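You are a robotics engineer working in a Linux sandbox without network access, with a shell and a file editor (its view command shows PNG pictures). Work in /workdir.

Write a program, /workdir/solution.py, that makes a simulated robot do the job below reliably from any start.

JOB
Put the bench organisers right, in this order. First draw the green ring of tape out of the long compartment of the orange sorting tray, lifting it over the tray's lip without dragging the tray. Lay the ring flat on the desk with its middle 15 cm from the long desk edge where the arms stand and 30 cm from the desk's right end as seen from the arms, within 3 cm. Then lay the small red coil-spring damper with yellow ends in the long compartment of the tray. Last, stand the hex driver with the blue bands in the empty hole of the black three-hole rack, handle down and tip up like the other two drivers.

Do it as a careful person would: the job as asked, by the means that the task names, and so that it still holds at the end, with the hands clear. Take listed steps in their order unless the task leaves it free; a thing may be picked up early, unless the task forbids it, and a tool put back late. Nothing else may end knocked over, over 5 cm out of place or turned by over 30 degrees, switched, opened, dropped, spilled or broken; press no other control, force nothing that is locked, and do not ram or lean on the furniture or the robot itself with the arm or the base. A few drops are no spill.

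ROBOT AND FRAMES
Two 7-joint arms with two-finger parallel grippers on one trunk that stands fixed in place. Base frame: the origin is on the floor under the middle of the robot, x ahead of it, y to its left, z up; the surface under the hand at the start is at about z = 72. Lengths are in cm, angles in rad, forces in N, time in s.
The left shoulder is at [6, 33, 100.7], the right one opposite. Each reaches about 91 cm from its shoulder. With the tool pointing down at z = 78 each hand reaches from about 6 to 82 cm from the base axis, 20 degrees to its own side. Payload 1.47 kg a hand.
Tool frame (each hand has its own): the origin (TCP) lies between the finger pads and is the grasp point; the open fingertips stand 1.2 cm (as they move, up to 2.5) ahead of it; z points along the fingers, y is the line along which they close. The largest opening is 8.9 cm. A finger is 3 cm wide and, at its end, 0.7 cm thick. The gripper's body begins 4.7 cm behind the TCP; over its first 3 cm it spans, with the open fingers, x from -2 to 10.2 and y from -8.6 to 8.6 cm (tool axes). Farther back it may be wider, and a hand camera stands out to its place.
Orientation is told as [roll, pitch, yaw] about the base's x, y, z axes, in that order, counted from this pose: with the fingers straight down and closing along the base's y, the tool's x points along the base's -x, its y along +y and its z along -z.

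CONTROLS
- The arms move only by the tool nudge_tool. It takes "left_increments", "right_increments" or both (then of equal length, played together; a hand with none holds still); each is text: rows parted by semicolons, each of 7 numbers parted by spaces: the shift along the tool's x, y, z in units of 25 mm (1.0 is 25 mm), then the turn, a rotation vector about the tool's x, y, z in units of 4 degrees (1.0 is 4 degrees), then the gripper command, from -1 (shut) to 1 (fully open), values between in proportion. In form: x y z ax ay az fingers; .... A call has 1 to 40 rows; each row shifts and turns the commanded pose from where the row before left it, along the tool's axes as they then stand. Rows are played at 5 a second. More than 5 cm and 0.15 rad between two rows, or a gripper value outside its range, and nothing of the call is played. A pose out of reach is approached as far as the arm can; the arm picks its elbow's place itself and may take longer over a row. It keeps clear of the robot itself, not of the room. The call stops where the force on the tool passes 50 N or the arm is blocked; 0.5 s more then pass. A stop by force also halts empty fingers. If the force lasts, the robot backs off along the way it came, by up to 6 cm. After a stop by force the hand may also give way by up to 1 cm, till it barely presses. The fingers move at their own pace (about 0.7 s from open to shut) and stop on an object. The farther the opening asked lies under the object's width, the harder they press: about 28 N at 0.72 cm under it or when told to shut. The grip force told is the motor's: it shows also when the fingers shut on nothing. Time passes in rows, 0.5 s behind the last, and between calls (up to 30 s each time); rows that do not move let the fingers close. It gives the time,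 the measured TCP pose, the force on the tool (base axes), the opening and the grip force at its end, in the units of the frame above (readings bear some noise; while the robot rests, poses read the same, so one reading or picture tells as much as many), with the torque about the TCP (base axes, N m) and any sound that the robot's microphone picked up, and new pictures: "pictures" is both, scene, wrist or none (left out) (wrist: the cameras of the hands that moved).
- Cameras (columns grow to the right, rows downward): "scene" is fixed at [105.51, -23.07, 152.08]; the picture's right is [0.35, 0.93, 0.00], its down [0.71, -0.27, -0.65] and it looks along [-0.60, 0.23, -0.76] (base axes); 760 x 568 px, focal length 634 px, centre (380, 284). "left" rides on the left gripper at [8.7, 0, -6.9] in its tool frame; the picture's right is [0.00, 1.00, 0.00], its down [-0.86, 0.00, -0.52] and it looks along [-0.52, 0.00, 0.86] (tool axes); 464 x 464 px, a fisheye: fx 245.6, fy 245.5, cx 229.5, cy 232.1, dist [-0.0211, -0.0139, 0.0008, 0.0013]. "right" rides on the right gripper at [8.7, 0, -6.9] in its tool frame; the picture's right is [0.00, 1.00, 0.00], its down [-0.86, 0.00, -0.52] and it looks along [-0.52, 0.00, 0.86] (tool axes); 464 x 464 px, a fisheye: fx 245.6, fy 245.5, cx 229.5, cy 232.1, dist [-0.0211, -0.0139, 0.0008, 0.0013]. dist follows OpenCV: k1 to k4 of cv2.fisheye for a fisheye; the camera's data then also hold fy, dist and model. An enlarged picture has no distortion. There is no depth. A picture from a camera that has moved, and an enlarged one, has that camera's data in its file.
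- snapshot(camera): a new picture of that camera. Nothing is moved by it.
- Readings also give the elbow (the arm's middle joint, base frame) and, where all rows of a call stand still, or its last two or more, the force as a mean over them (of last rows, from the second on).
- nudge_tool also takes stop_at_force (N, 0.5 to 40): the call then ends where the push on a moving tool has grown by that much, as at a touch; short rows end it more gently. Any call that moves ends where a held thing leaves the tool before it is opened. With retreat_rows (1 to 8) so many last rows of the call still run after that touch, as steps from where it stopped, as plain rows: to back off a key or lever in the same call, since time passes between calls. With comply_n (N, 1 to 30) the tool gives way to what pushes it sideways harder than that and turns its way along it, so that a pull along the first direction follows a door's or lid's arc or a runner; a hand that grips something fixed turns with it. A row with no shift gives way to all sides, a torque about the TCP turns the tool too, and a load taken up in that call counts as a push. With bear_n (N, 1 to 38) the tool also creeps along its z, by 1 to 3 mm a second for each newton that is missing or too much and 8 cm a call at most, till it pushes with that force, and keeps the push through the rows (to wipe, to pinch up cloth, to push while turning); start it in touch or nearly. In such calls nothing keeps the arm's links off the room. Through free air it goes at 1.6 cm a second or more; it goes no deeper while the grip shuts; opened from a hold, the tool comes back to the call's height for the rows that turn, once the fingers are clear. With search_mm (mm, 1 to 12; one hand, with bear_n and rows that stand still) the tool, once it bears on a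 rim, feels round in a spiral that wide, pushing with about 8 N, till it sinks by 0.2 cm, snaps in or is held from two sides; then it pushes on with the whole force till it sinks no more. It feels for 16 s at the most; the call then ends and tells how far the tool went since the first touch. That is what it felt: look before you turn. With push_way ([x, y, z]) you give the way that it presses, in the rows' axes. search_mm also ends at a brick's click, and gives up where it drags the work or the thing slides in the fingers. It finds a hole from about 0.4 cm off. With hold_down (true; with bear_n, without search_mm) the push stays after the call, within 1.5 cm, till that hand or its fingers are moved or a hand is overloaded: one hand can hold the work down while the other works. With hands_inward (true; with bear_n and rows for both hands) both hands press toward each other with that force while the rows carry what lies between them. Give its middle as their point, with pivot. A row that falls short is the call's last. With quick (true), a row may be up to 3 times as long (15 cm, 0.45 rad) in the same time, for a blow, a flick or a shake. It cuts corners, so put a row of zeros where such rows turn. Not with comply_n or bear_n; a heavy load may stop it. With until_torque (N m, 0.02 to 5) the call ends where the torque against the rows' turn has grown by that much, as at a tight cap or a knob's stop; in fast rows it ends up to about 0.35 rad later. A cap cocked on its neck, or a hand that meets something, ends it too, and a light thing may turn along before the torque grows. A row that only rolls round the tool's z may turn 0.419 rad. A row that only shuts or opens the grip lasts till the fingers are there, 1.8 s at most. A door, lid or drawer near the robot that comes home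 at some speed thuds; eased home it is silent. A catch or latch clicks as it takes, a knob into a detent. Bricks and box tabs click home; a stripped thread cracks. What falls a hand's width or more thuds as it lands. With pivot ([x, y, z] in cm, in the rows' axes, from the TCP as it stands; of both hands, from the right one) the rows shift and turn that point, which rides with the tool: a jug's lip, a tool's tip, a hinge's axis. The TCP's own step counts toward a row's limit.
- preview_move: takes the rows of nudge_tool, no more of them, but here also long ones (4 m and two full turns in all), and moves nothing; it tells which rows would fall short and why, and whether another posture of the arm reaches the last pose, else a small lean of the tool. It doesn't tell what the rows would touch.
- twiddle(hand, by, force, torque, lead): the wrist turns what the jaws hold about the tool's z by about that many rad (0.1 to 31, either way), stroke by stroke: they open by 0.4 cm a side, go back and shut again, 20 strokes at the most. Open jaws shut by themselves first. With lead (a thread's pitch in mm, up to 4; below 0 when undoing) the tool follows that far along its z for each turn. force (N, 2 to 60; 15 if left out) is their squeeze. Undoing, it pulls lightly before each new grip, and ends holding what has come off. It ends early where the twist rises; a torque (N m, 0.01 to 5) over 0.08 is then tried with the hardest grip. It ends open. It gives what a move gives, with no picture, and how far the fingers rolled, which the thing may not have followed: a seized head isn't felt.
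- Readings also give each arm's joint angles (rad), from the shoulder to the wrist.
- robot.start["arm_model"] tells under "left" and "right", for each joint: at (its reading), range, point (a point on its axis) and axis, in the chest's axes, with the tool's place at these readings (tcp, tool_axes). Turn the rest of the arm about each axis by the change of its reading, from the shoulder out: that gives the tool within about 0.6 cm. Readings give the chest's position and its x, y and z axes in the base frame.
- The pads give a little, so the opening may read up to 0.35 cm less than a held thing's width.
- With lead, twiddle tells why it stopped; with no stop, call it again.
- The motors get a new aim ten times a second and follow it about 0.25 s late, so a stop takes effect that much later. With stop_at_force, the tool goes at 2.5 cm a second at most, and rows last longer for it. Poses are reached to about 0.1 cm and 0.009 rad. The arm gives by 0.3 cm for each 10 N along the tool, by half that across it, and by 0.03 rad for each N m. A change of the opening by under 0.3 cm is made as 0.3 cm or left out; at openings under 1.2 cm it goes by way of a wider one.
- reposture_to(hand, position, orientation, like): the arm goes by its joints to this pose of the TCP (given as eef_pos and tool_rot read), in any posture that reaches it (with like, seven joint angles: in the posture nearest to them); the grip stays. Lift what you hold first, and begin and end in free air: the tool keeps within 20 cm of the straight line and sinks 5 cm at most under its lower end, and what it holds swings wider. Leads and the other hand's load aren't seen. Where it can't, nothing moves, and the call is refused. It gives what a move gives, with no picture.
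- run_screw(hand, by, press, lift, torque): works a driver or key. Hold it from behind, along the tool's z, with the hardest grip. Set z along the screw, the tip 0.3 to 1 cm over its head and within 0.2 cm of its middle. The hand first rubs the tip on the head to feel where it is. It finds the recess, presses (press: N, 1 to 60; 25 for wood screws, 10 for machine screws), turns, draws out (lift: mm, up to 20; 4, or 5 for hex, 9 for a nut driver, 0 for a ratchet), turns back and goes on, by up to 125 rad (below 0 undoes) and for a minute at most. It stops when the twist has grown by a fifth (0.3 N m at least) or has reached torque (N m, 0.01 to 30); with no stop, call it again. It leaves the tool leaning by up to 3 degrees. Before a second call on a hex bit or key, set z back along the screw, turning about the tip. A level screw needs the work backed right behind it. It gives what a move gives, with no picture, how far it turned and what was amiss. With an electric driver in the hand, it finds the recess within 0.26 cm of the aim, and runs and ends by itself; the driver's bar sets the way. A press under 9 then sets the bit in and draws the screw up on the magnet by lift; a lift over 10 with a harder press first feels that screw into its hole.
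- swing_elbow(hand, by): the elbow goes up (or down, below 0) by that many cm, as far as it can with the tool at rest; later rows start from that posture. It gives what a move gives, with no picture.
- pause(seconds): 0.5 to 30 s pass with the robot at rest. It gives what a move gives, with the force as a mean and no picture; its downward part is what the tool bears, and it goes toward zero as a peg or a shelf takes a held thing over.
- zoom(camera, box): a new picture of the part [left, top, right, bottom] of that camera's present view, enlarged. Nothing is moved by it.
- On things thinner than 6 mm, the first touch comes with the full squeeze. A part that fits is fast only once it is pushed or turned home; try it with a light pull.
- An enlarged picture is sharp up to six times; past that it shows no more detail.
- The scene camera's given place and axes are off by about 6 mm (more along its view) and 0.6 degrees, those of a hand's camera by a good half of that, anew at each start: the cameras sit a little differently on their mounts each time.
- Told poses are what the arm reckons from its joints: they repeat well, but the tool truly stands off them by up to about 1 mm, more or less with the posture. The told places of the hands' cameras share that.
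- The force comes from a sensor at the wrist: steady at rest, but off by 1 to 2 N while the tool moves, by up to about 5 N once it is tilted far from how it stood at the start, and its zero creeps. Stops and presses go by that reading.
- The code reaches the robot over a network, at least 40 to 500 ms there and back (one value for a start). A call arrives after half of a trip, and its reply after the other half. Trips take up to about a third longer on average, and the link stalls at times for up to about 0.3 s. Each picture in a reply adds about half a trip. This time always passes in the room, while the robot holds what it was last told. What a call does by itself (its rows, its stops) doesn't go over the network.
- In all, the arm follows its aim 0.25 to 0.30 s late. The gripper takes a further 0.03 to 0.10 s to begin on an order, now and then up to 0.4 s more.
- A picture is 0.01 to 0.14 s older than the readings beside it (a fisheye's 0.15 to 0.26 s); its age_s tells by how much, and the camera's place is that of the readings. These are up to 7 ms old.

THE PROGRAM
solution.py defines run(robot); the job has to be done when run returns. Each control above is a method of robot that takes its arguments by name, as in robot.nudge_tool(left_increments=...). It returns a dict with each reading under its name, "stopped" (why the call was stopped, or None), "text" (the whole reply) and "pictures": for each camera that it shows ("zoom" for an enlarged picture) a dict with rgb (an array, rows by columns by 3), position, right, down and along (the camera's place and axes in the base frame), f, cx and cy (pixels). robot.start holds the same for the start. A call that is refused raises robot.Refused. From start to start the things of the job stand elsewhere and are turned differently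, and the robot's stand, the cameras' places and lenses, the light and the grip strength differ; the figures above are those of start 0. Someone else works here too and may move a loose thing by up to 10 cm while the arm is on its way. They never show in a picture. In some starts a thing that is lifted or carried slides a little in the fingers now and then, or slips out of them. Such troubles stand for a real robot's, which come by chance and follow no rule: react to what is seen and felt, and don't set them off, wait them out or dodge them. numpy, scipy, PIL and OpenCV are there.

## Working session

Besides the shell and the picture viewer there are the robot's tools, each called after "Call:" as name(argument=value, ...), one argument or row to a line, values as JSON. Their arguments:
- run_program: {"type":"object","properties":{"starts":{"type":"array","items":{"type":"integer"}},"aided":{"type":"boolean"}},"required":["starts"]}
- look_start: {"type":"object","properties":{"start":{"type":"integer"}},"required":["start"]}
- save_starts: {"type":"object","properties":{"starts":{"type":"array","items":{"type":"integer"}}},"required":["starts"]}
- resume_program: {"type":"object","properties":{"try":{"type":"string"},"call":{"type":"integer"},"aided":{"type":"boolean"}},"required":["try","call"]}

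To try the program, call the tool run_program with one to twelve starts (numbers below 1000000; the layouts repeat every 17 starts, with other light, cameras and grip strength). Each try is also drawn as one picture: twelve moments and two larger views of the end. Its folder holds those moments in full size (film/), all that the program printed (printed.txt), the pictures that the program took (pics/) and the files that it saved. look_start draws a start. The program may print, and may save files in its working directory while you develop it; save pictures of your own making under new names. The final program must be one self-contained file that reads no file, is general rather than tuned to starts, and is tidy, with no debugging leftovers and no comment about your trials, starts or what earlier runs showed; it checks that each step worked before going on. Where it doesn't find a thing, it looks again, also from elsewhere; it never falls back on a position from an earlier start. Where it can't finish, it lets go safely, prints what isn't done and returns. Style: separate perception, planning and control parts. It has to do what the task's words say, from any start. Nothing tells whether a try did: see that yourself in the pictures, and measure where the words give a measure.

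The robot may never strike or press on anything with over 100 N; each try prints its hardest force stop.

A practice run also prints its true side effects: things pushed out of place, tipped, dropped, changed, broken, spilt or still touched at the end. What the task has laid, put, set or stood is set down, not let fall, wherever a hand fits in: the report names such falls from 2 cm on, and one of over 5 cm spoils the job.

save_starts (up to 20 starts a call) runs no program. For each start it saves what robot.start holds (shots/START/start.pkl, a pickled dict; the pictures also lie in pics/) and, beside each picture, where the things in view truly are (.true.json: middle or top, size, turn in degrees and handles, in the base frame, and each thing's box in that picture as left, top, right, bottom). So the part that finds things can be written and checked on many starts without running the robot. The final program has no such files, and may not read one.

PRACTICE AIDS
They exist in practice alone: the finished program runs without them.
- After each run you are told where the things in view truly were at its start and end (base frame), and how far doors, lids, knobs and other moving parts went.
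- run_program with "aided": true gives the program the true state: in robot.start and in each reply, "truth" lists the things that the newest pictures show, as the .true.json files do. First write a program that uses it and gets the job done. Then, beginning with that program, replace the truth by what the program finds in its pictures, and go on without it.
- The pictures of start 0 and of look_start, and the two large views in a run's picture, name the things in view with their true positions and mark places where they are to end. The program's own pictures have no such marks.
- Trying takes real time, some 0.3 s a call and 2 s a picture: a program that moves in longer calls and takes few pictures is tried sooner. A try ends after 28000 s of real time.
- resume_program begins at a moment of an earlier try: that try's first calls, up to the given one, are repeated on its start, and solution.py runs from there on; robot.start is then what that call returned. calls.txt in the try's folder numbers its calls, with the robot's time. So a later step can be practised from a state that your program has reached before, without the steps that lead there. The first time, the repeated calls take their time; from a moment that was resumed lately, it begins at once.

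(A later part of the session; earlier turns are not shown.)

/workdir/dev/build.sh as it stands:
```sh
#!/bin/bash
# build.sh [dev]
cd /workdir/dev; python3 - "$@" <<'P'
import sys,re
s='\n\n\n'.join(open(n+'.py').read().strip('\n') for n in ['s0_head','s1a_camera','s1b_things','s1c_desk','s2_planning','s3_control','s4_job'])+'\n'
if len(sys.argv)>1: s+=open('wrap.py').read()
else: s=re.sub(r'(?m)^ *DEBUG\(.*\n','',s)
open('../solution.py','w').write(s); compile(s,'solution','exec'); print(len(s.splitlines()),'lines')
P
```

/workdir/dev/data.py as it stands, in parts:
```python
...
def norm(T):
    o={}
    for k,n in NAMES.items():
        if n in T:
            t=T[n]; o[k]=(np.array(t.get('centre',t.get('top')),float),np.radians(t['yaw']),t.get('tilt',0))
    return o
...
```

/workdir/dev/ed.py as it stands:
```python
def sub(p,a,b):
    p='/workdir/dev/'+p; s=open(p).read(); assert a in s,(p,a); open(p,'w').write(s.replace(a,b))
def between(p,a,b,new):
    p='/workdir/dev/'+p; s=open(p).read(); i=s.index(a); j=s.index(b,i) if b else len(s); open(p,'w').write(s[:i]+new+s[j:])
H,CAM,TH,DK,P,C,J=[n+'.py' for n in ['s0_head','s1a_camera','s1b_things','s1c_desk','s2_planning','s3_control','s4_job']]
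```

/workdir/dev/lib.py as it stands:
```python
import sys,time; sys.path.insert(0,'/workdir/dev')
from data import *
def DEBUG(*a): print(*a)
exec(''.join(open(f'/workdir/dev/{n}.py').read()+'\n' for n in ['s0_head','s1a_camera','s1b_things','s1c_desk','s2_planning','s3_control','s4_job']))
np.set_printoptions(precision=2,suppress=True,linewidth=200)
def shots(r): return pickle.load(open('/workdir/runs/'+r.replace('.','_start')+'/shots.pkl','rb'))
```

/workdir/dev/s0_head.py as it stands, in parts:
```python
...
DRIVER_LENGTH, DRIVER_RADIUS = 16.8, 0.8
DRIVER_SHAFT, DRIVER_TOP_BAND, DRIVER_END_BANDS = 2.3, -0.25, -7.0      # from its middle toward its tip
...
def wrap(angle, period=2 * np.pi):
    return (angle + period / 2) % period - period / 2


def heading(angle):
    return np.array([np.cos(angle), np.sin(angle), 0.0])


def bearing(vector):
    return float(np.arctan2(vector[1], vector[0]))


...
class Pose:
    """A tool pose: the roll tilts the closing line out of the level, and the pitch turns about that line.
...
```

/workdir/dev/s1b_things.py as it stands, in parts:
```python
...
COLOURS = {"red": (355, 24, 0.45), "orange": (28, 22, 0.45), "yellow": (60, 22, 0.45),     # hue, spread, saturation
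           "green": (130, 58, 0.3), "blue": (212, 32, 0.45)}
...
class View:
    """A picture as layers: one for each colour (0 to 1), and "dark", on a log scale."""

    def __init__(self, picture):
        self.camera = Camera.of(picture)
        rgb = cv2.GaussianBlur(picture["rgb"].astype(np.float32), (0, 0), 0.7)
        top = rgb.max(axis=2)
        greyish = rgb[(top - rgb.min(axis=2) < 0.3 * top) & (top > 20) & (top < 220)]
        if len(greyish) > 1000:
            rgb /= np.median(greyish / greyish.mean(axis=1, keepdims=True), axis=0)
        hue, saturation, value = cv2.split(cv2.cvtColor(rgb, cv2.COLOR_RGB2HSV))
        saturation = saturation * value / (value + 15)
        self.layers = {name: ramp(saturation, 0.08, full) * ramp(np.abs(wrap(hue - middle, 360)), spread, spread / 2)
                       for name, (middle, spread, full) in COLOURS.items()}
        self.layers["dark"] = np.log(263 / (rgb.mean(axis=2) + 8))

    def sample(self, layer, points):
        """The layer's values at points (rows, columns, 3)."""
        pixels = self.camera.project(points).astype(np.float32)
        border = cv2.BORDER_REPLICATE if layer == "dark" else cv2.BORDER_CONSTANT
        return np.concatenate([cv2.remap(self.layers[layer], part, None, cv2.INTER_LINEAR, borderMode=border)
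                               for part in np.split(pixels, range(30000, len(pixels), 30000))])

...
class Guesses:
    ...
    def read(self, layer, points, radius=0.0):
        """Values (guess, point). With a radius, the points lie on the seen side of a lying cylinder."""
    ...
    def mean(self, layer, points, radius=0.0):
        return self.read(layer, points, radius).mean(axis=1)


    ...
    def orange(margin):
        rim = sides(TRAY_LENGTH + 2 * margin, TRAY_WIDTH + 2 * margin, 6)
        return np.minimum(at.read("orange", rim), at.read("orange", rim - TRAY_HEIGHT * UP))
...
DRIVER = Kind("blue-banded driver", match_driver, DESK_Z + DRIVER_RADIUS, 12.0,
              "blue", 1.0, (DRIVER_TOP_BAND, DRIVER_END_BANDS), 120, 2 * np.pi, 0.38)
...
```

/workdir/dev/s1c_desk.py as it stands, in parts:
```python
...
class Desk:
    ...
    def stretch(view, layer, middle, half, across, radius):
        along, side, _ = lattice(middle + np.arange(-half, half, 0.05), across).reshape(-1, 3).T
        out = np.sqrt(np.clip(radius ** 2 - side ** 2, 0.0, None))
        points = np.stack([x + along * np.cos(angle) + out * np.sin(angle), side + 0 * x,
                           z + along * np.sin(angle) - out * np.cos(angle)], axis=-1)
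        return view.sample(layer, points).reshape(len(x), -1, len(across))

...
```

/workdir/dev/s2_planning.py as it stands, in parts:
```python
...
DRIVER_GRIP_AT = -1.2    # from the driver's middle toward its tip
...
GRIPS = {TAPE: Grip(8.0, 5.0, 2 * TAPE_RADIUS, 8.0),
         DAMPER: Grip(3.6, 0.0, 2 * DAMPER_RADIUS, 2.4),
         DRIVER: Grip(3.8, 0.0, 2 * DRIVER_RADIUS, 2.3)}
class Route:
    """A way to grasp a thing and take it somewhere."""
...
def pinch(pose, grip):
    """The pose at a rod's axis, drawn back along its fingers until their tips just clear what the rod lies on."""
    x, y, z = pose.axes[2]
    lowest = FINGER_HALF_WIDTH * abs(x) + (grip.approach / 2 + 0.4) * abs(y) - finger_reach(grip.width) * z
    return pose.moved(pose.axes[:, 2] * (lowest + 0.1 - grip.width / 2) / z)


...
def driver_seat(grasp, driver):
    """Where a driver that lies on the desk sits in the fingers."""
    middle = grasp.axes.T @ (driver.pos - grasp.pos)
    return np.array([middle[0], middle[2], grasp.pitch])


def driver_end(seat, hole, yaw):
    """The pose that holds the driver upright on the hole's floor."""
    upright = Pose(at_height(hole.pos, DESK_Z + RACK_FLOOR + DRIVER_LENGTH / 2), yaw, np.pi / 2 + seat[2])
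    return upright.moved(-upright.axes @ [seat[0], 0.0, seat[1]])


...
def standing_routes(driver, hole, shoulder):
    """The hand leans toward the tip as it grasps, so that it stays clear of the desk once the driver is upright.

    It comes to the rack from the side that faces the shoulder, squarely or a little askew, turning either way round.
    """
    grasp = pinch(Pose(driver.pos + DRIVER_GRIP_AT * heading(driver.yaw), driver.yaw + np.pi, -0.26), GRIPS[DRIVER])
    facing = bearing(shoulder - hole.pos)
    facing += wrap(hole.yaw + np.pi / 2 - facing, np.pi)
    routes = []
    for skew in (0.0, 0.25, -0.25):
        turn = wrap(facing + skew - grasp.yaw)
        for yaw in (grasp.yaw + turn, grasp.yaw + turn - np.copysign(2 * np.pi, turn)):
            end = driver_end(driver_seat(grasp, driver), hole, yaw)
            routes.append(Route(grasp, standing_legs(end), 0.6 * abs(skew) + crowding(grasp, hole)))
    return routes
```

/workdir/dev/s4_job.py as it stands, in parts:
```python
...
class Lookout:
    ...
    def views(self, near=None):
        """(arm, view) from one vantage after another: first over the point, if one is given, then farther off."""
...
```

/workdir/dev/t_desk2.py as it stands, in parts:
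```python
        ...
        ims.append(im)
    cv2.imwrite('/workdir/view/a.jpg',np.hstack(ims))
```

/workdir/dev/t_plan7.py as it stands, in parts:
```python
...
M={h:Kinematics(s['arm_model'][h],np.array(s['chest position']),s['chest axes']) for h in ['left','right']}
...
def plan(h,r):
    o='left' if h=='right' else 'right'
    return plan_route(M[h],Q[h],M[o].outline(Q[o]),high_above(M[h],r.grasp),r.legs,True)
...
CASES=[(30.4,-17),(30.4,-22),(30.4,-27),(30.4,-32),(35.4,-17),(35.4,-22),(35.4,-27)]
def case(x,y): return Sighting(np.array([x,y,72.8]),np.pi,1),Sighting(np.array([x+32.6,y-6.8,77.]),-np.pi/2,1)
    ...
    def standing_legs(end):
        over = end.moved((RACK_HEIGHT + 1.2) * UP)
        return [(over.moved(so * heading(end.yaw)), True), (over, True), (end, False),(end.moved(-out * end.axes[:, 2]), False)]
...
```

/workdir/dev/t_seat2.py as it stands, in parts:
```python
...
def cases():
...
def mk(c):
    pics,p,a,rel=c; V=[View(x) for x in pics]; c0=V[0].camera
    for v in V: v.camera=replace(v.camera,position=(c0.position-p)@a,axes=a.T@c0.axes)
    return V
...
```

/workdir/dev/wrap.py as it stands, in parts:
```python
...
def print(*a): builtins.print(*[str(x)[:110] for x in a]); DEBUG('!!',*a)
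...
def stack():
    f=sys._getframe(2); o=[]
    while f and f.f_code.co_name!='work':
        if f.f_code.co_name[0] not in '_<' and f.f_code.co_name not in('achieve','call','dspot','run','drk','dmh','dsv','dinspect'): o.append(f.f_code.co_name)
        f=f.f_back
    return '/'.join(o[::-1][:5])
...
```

```bash
cd /workdir/dev; python3 - <<'E'
from ed import *
sub(CAM,'''"""A picture as layers: one for each colour (0 to 1), and "dark", on a log scale."""''','''"""A picture as layers: one for each colour (0 to 1), and on a log scale "dark" and the three channels "rgb"."""''')
sub(CAM,'''        self.layers["dark"] = np.log(263 / (rgb.mean(axis=2) + 8))
''','''        self.layers["dark"] = np.log(263 / (rgb.mean(axis=2) + 8))
        self.layers["rgb"] = np.log(rgb + 20)
''')
sub(CAM,'''border = cv2.BORDER_REPLICATE if layer == "dark" else cv2.BORDER_CONSTANT''','''border = cv2.BORDER_CONSTANT if layer in COLOURS else cv2.BORDER_REPLICATE''')
E
cat > t_seat3.py <<'E'
from t_seat2 import *
rows=[]
seen=set()
for r,k,ref,now,tilt in cases():
    ims=[]
    for c in (ref,now):
        V=mk(c); x,z,angle=1.15,1.92,-0.26
        al=np.arange(1.0,9.6,0.04); ac=np.arange(-1.0,1.01,0.04)
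        A,S=np.meshgrid(al,ac,indexing='ij')
        pts=np.stack([x+A*np.cos(angle),S,z+A*np.sin(angle)],-1)
        L=V[0].sample('rgb',pts)
        k_=8
        rid=np.minimum(np.linalg.norm(L-np.roll(L,k_,1),axis=-1),np.linalg.norm(L-np.roll(L,-k_,1),axis=-1))
        ims.append(np.hstack([np.clip(np.exp(L)-20,0,255)[...,::-1],np.repeat(np.clip(rid*300,0,255)[...,None],3,-1)]))
    rows.append(np.hstack(ims)[::-1])
rows=rows[:18]
im=np.vstack([np.hstack(rows[i:i+6]) for i in range(0,18,6)]).astype(np.uint8)
cv2.imwrite('/workdir/view/a.jpg',cv2.resize(im,None,fx=1.2,fy=1.2))
E
python3 t_seat3.py
```

```text
Traceback (most recent call last):
  File "<stdin>", line 2, in <module>
  File "/workdir/dev/ed.py", line 2, in sub
    p='/workdir/dev/'+p; s=open(p).read(); assert a in s,(p,a); open(p,'w').write(s.replace(a,b))
                                                  ^^^^^^
AssertionError: ('/workdir/dev/s1a_camera.py', '"""A picture as layers: one for each colour (0 to 1), and "dark", on a log scale."""')
Traceback (most recent call last):
  File "/workdir/dev/t_seat3.py", line 11, in <module>
    L=V[0].sample('rgb',pts)
  File "<string>", line 179, in sample
KeyError: 'rgb'
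```

View /workdir/view/a.jpg

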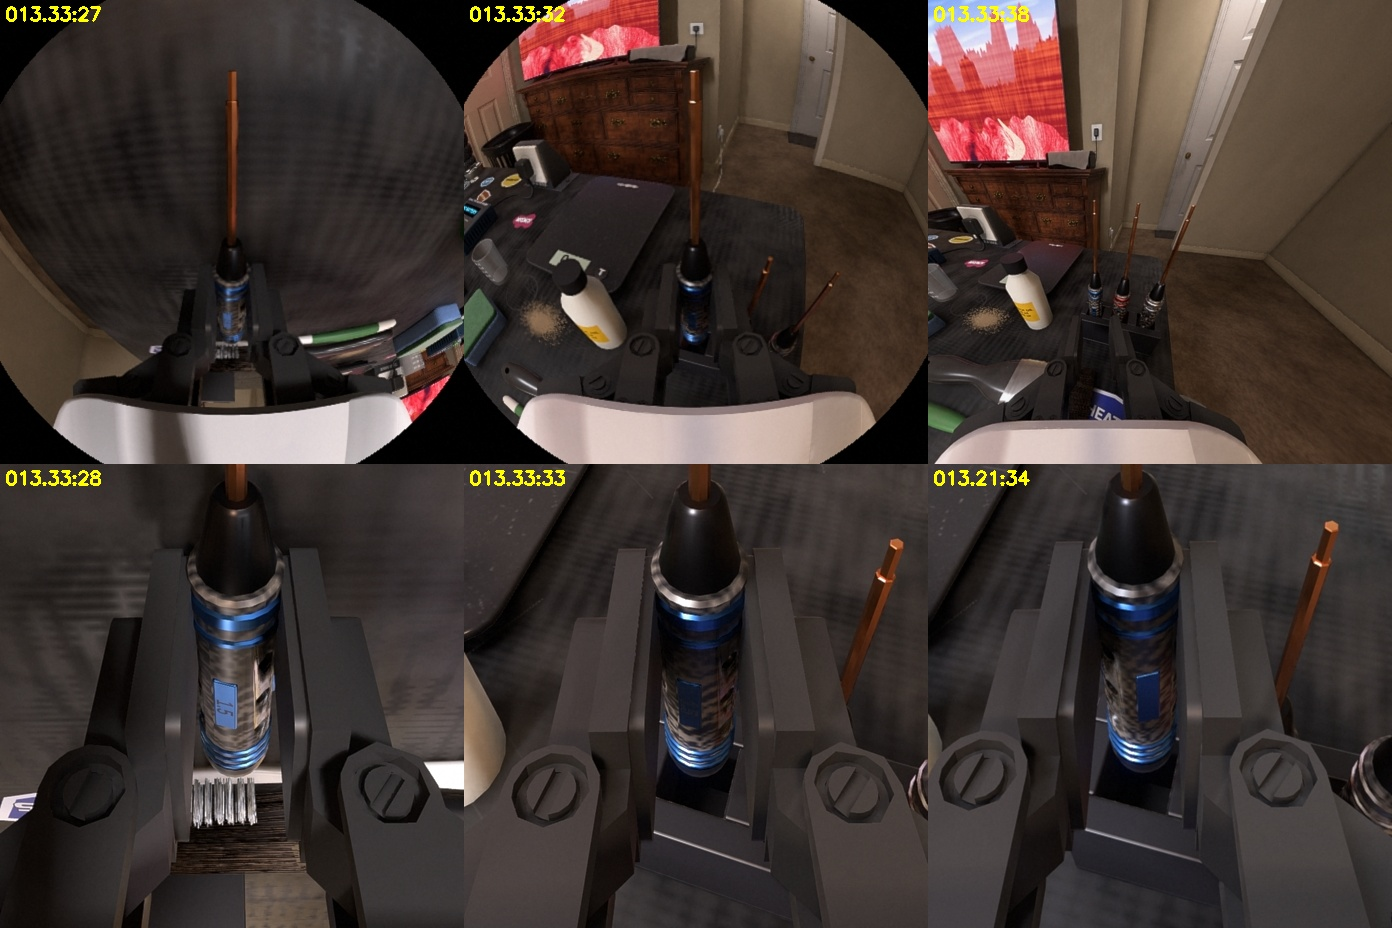

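```bash
cd /workdir/dev; python3 - <<'E'
from ed import *
sub(TH,'''"""A picture as layers: one for each colour (0 to 1), and "dark", on a log scale."""''','''"""A picture as layers: one for each colour (0 to 1), and on a log scale "dark" and the three channels "rgb"."""''')
sub(TH,'''        self.layers["dark"] = np.log(263 / (rgb.mean(axis=2) + 8))
''','''        self.layers["dark"] = np.log(263 / (rgb.mean(axis=2) + 8))
        self.layers["rgb"] = np.log(rgb + 20)
''')
sub(TH,'''border = cv2.BORDER_REPLICATE if layer == "dark" else cv2.BORDER_CONSTANT''','''border = cv2.BORDER_CONSTANT if layer in COLOURS else cv2.BORDER_REPLICATE''')
E
python3 t_seat3.py
```

```text
(no output)
```

View /workdir/view/a.jpg

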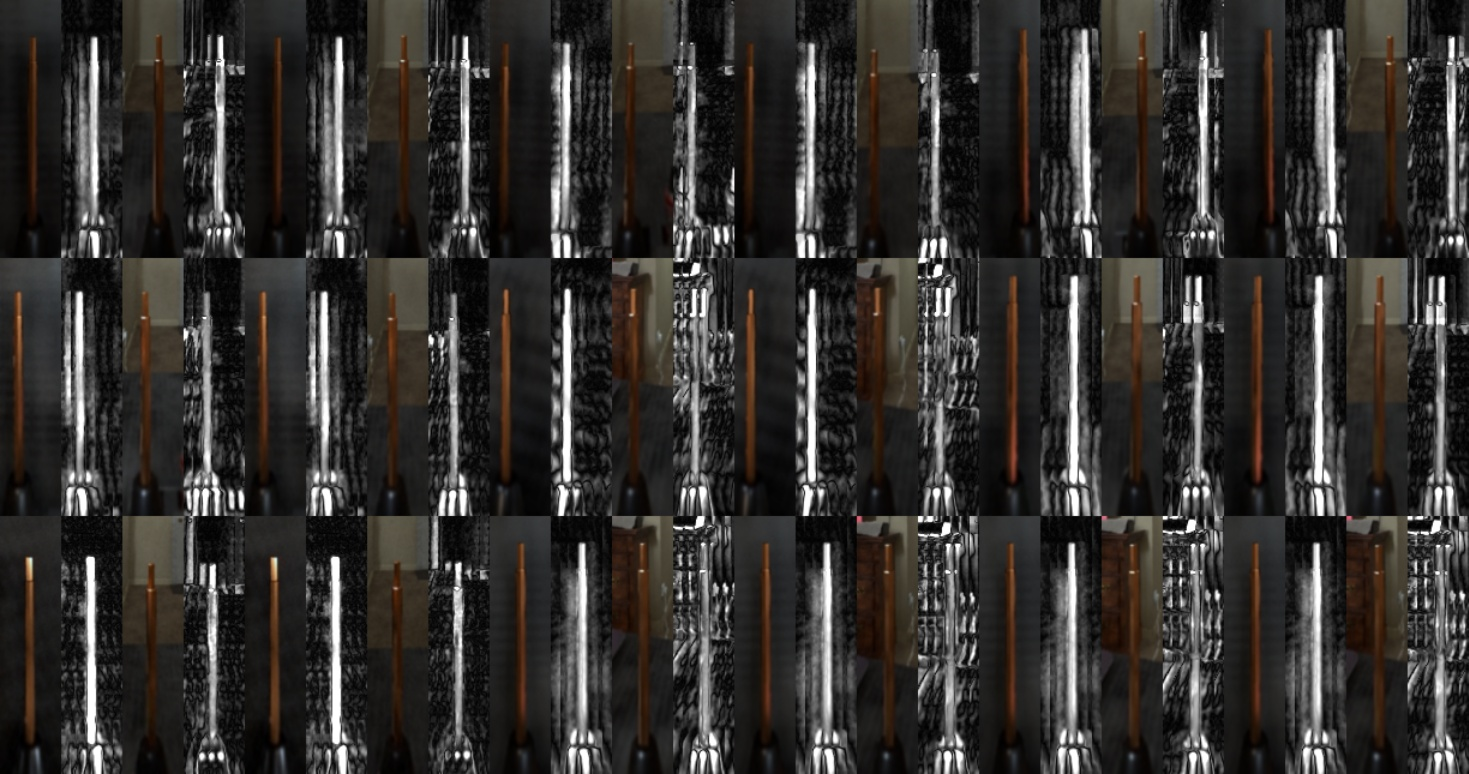

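```bash
cd /workdir/dev; python3 - <<'E'
from ed import *
sub(TH,'''"""A picture as layers: one for each colour (0 to 1), and on a log scale "dark" and the three channels "rgb"."""''','''"""A picture as layers: one for each colour (0 to 1), "dark" on a log scale, and "copper", for a bright orange."""''')
sub(TH,'''        self.layers["rgb"] = np.log(rgb + 20)
''','''        self.layers["copper"] = np.minimum(rgb[..., 0] - rgb[..., 1], 2 * (rgb[..., 1] - rgb[..., 2])) / 60
''')
sub(TH,'''border = cv2.BORDER_CONSTANT if layer in COLOURS else cv2.BORDER_REPLICATE''','''border = cv2.BORDER_REPLICATE if layer == "dark" else cv2.BORDER_CONSTANT''')
s=open('t_seat3.py').read()
s=s.replace("L=V[0].sample('rgb',pts)","L=V[0].sample('copper',pts)").replace("rid=np.minimum(np.linalg.norm(L-np.roll(L,k_,1),axis=-1),np.linalg.norm(L-np.roll(L,-k_,1),axis=-1))","rid=L-np.maximum(np.roll(L,k_,1),np.roll(L,-k_,1))").replace("np.clip(np.exp(L)-20,0,255)[...,::-1]","np.repeat(np.clip(L*200,0,255)[...,None],3,-1)")
open('t_seat3.py','w').write(s)
E
python3 t_seat3.py
```

```text
(no output)
```

View /workdir/view/a.jpg

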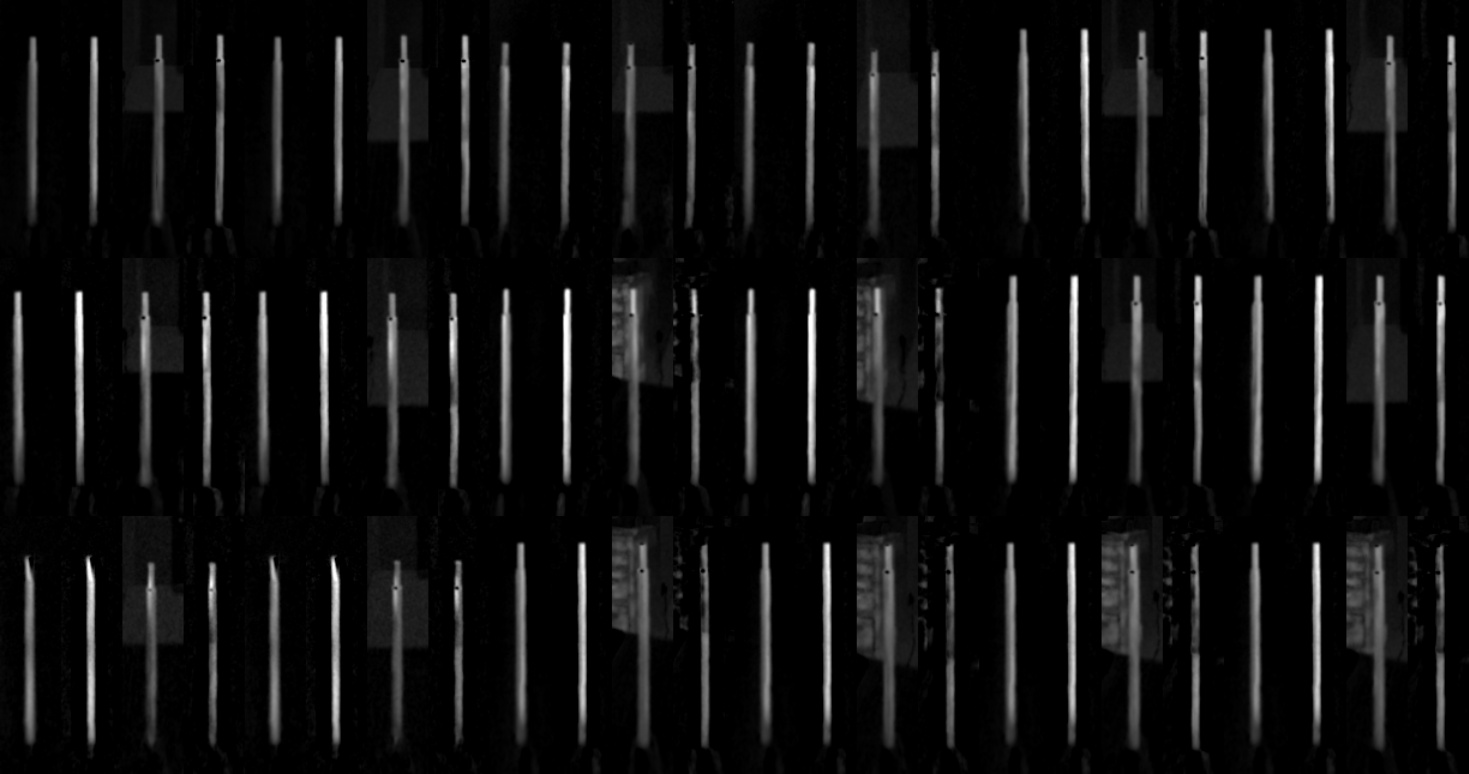

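```bash
cd /workdir/dev; python3 - <<'E'
from ed import *
between(DK,'    shaft = [stretch','    parts = [part - part.mean','''    def shaft(middle, half):
        copper = stretch(views[0], "copper", middle, half, np.linspace(-1.1, 1.1, 23), 0.0)
        ridge = np.clip(copper[..., 3:-3] - np.maximum(copper[..., :-6], copper[..., 6:]), 0.0, None)
        return np.minimum(ridge[np.arange(len(x)), :, ridge.sum(axis=1).argmax(axis=1)], 0.25)

    def bands(middle, half):
        return stretch(views[1], "blue", middle, half, np.linspace(-0.4, 0.4, 9), DRIVER_RADIUS).mean(axis=2)

    parts = [shaft(DRIVER_LENGTH / 2, 0.8), shaft(DRIVER_SHAFT, 1.0),
             bands(DRIVER_TOP_BAND - 0.3, 1.4), bands(DRIVER_END_BANDS, 1.5)]
''')
E
time python3 t_seat2.py
```

```text
012.23 30 d [ 0.05 -0.  ] true [-0.03  0.01] side err 0.01 dang -0.0 tilt est -0.5 0 sc 0.95
012.23 32 d [0.05 0.03] true [-0.05  0.01] side err 0.04 dang -0.1 tilt est -0.4 0 sc 0.95
012.27 49 d [-0.11  0.22] true [-0.04  0.01] side err 0.18 dang 0.9 tilt est 0.8 0 sc 0.96
012.27 51 d [-0.32  0.23] true [-0.24  0.07] side err 0.13 dang 1.2 tilt est 0.1 1 sc 0.97
012.29 24 d [ 0.02 -0.05] true [-0.03 -0.09] side err 0.05 dang -2.7 tilt est -2.8 2 sc 0.97
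012.29 26 d [-0.09 -0.01] true [-0.23  0.03] side err -0.01 dang -3.8 tilt est -0.7 1 sc 0.92
012.30 45 d [-0.05 -0.01] true [ 0.09 -0.01] side err -0.03 dang 0.3 tilt est 0.2 0 sc 0.97
012.30 47 d [-0.08 -0.03] true [0.02 0.01] side err -0.06 dang 0.5 tilt est 0.0 0 sc 0.95
013.21 31 d [-0.06 -0.05] true [-0.05  0.05] side err -0.10 dang 1.0 tilt est 1.0 0 sc 0.96
013.21 33 d [-0.02 -0.11] true [0.01 0.03] side err -0.13 dang 0.8 tilt est 0.2 1 sc 0.94
013.31 25 d [-0.01  0.01] true [0.09 0.02] side err -0.04 dang -0.1 tilt est 0.2 0 sc 0.99
013.31 27 d [-0.01 -0.01] true [ 0.01 -0.05] side err 0.03 dang 0.0 tilt est 0.4 0 sc 0.99
013.32 40 d [-0.07  0.12] true [-0.22  0.11] side err 0.04 dang -3.8 tilt est -3.9 4 sc 0.95
013.32 42 d [-0.02  0.1 ] true [-0.12  0.11] side err 0.02 dang -3.7 tilt est 0.1 0 sc 0.94
013.33 30 d [-0.09 -0.02] true [ 0.04 -0.04] side err -0.01 dang 0.6 tilt est 0.9 0 sc 0.97
013.33 32 d [-0.09 -0.03] true [ 0.03 -0.08] side err 0.02 dang 0.6 tilt est -0.6 2 sc 0.96
013.33 34 d [-0.07 -0.07] true [-0. -0.] side err -0.08 dang 0.6 tilt est 0.1 1 sc 0.95
013.33 36 d [-0.12 -0.02] true [-0.   -0.06] side err 0.01 dang 0.7 tilt est 0.2 1 sc 0.96
0.07383923605577433 0.18232564680237034
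real	0m20.530s
user	0m19.679s
sys	0m1.283s
```

```bash
cd /workdir/dev; cat t_plan8.py; grep -h "\*moved red\|\*moved .*rack\|\*moved .*bottle" ../runs/01[1-3]*/log.txt | cut -c1-150; python3 - <<'E'
from lib import *
import glob
for d in sorted(glob.glob('/workdir/runs/01[2-9]_*/shots.pkl')):
    r=d.split('/')[-2].replace('_start','.'); S=shots(r)
    for k,s in enumerate(S):
        if 'stood' in s['tag']:
            h=[h for h in s['tools'] if np.linalg.norm(s['tools'][h][0]-np.array(s['pic']['position']))<13][0]
            p,a,o=s['tools'][h]; print(r,h,p,np.degrees(bearing(a[:,1])-np.pi/2).round())
E
```

```text
from t_plan7 import *
import lib
for so,out,diag in ((5,5,0),(5,5,.26),(5,5,-.26)):
    def standing_legs(end):
        over = end.moved((RACK_HEIGHT + 1.2) * UP)
        return [(over.moved(so * heading(end.yaw)), True), (over, True), (end, False),(end.moved(-out * end.axes[:, 2]), False)]
    lib.standing_legs=standing_legs
    for x,y,dx in [(x,y,0) for x,y in CASES]+[(30.4,-22,5),(30.4,-27,5),(30.4,-32,5)]:
        d,h=case(x,y); h=replace(h,yaw=h.yaw+diag); d=replace(d,pos=d.pos+[dx,0,0]); print(diag,x,y,dx,*[a[0]+' '+' '.join(cost(a,r) for r in driver_routes(d,h,M[a].shoulder)) for a in M],flush=True)
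   *moved red banded hex driver [ 63.  -32.   80.8] -90.0 -> [ 63.  -32.3  80.8] -89.0 2 stand_driver/take/move 365.9
   *moved red banded hex driver [ 63.  -32.3  80.8] -89.0 -> [ 63.  -32.   80.8] -89.0 0 recover/rise/shift 369.7
   *moved red banded hex driver [ 63.  -32.   80.8] -90.0 -> [ 63.1 -32.4  80.8] -90.0 3 stand_driver/insert_driver/let_go/set_fingers 187.0
   *moved red banded hex driver [ 63.1 -32.4  80.8] -90.0 -> [ 62.9 -32.   80.8] -86.0 0 stand_driver/insert_driver/shift 189.0
   *moved red banded hex driver [ 63.  -32.   80.8] -90.0 -> [ 63.1 -32.4  80.8] -90.0 3 stand_driver/insert_driver/let_go/set_fingers 164.2
   *moved red banded hex driver [ 63.1 -32.4  80.8] -90.0 -> [ 62.8 -31.9  80.8] -77.0 0 stand_driver/insert_driver/shift 166.0
012.23 left [ 53.98 -28.73  82.18] -180.0
012.27 right [ 53.85 -38.76  82.62] -181.0
012.29 right [ 54.1  -23.82  82.77] -179.0
012.30 right [ 54.04 -33.92  82.12] -180.0
013.21 right [ 55.46 -30.77  81.52] -166.0
013.31 left [ 54.26 -24.1   81.  ] -225.0
013.32 left [ 55.58 -23.84  81.76] -181.0
013.33 right [ 55.66 -30.97  81.25] -163.0
```

```bash
cd /workdir/dev; cat t_plan7.py | head -40
```

```text
from lib import *
s=pickle.load(open('/workdir/shots/0/start.pkl','rb'))
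M={h:Kinematics(s['arm_model'][h],np.array(s['chest position']),s['chest axes']) for h in ['left','right']}
far=np.array([[[0,500,0.]]]); Q={}
for h,sg in (('left',1),('right',-1)):
    Q[h]=plan_route(M[h],np.array(s[h+'_joint angles']),far,Pose(np.array([32,55*sg,104.]),.8*sg),[],True).steps[0][1]
def plan(h,r):
    o='left' if h=='right' else 'right'
    return plan_route(M[h],Q[h],M[o].outline(Q[o]),high_above(M[h],r.grasp),r.legs,True)
def cost(h,r):
    p=plan(h,r); return '  - ' if p is None else '%4.1f'%p.cost
CASES=[(30.4,-17),(30.4,-22),(30.4,-27),(30.4,-32),(35.4,-17),(35.4,-22),(35.4,-27)]
def case(x,y): return Sighting(np.array([x,y,72.8]),np.pi,1),Sighting(np.array([x+32.6,y-6.8,77.]),-np.pi/2,1)
if __name__=='__main__':
  for so,out in ((9,7),(5,5)):
    def standing_legs(end):
        over = end.moved((RACK_HEIGHT + 1.2) * UP)
        return [(over.moved(so * heading(end.yaw)), True), (over, True), (end, False),(end.moved(-out * end.axes[:, 2]), False)]
    for x,y in CASES:
        d,h=case(x,y); print(so,x,y,*[a[0]+' '+' '.join(cost(a,r) for r in driver_routes(d,h,M[a].shoulder)) for a in M],flush=True)
```

```bash
cd /workdir/dev; cat > t_plan9.py <<'E'
from t_plan7 import *
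def routes(driver,hole,shoulder,skew):
    grasp = pinch(Pose(driver.pos + DRIVER_GRIP_AT * heading(driver.yaw), driver.yaw + np.pi, -0.26), GRIPS[DRIVER])
    facing = bearing(shoulder - hole.pos); facing += wrap(hole.yaw + np.pi / 2 - facing, np.pi)
    turn = wrap(facing + skew - grasp.yaw)
    return [Route(grasp, standing_legs(driver_end(driver_seat(grasp, driver), hole, yaw))) for yaw in (grasp.yaw + turn, grasp.yaw + turn - np.copysign(2 * np.pi, turn))]
SK=(-.35,-.2,0,.1,.25)
print(SK)
for x,y in CASES:
    d,h=case(x,y); out=[]
    for a in M:
        out.append(a[0])
        for sk in SK:
            c=[p.cost for p in (plan(a,r) for r in routes(d,h,M[a].shoulder,sk)) if p]
            out.append('%4.1f'%min(c) if c else '  - ')
    print(x,y,*out,flush=True)
E
python3 t_plan9.py
```

```text
(-0.35, -0.2, 0, 0.1, 0.25)
30.4 -17 l  0.7  0.6  0.5  0.5   -  r  0.7  1.1  1.5  1.8  0.6
30.4 -22 l  1.3  1.2  1.4   -    -  r  1.5  2.0  2.7  1.5  0.9
30.4 -27 l  2.9   -    -    -    -  r   -    -   3.7  2.9  2.2
30.4 -32 l   -    -    -    -    -  r   -    -    -    -    - 
35.4 -17 l  0.7  0.5  0.5  0.8   -  r  0.6  1.1  1.1  0.9  0.4
35.4 -22 l  0.6  0.6   -    -    -  r  0.8  1.4  1.0  0.5  0.3
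35.4 -27 l   -    -    -    -    -  r  1.2  1.6  0.6  0.4  0.3
```

```bash
cd /workdir/dev; python3 - <<'E'
from ed import *
sub(P,'''    It comes to the rack from the side that faces the shoulder, squarely or a little askew, turning either way round.
''','''    It comes to the rack from the side that faces the shoulder, turning either way round. It may come a little askew,
    but hardly from the side of the neighbouring driver, which the thick part of a finger would then rub.
''')
sub(P,'''    for skew in (0.0, 0.25, -0.25):
''','''    for skew in np.sign(wrap(hole.yaw - facing)) * np.array([0.0, 0.1, -0.28]):
''')
E
grep -n "skew" s2_planning.py
./build.sh dev
```

```text
339:    It comes to the rack from the side that faces the shoulder, turning either way round. It may come a little askew,
346:    for skew in np.sign(wrap(hole.yaw - facing)) * np.array([0.0, 0.1, -0.28]):
347:        turn = wrap(facing + skew - grasp.yaw)
350:            routes.append(Route(grasp, standing_legs(end), 0.6 * abs(skew) + crowding(grasp, hole)))
1516 lines
```

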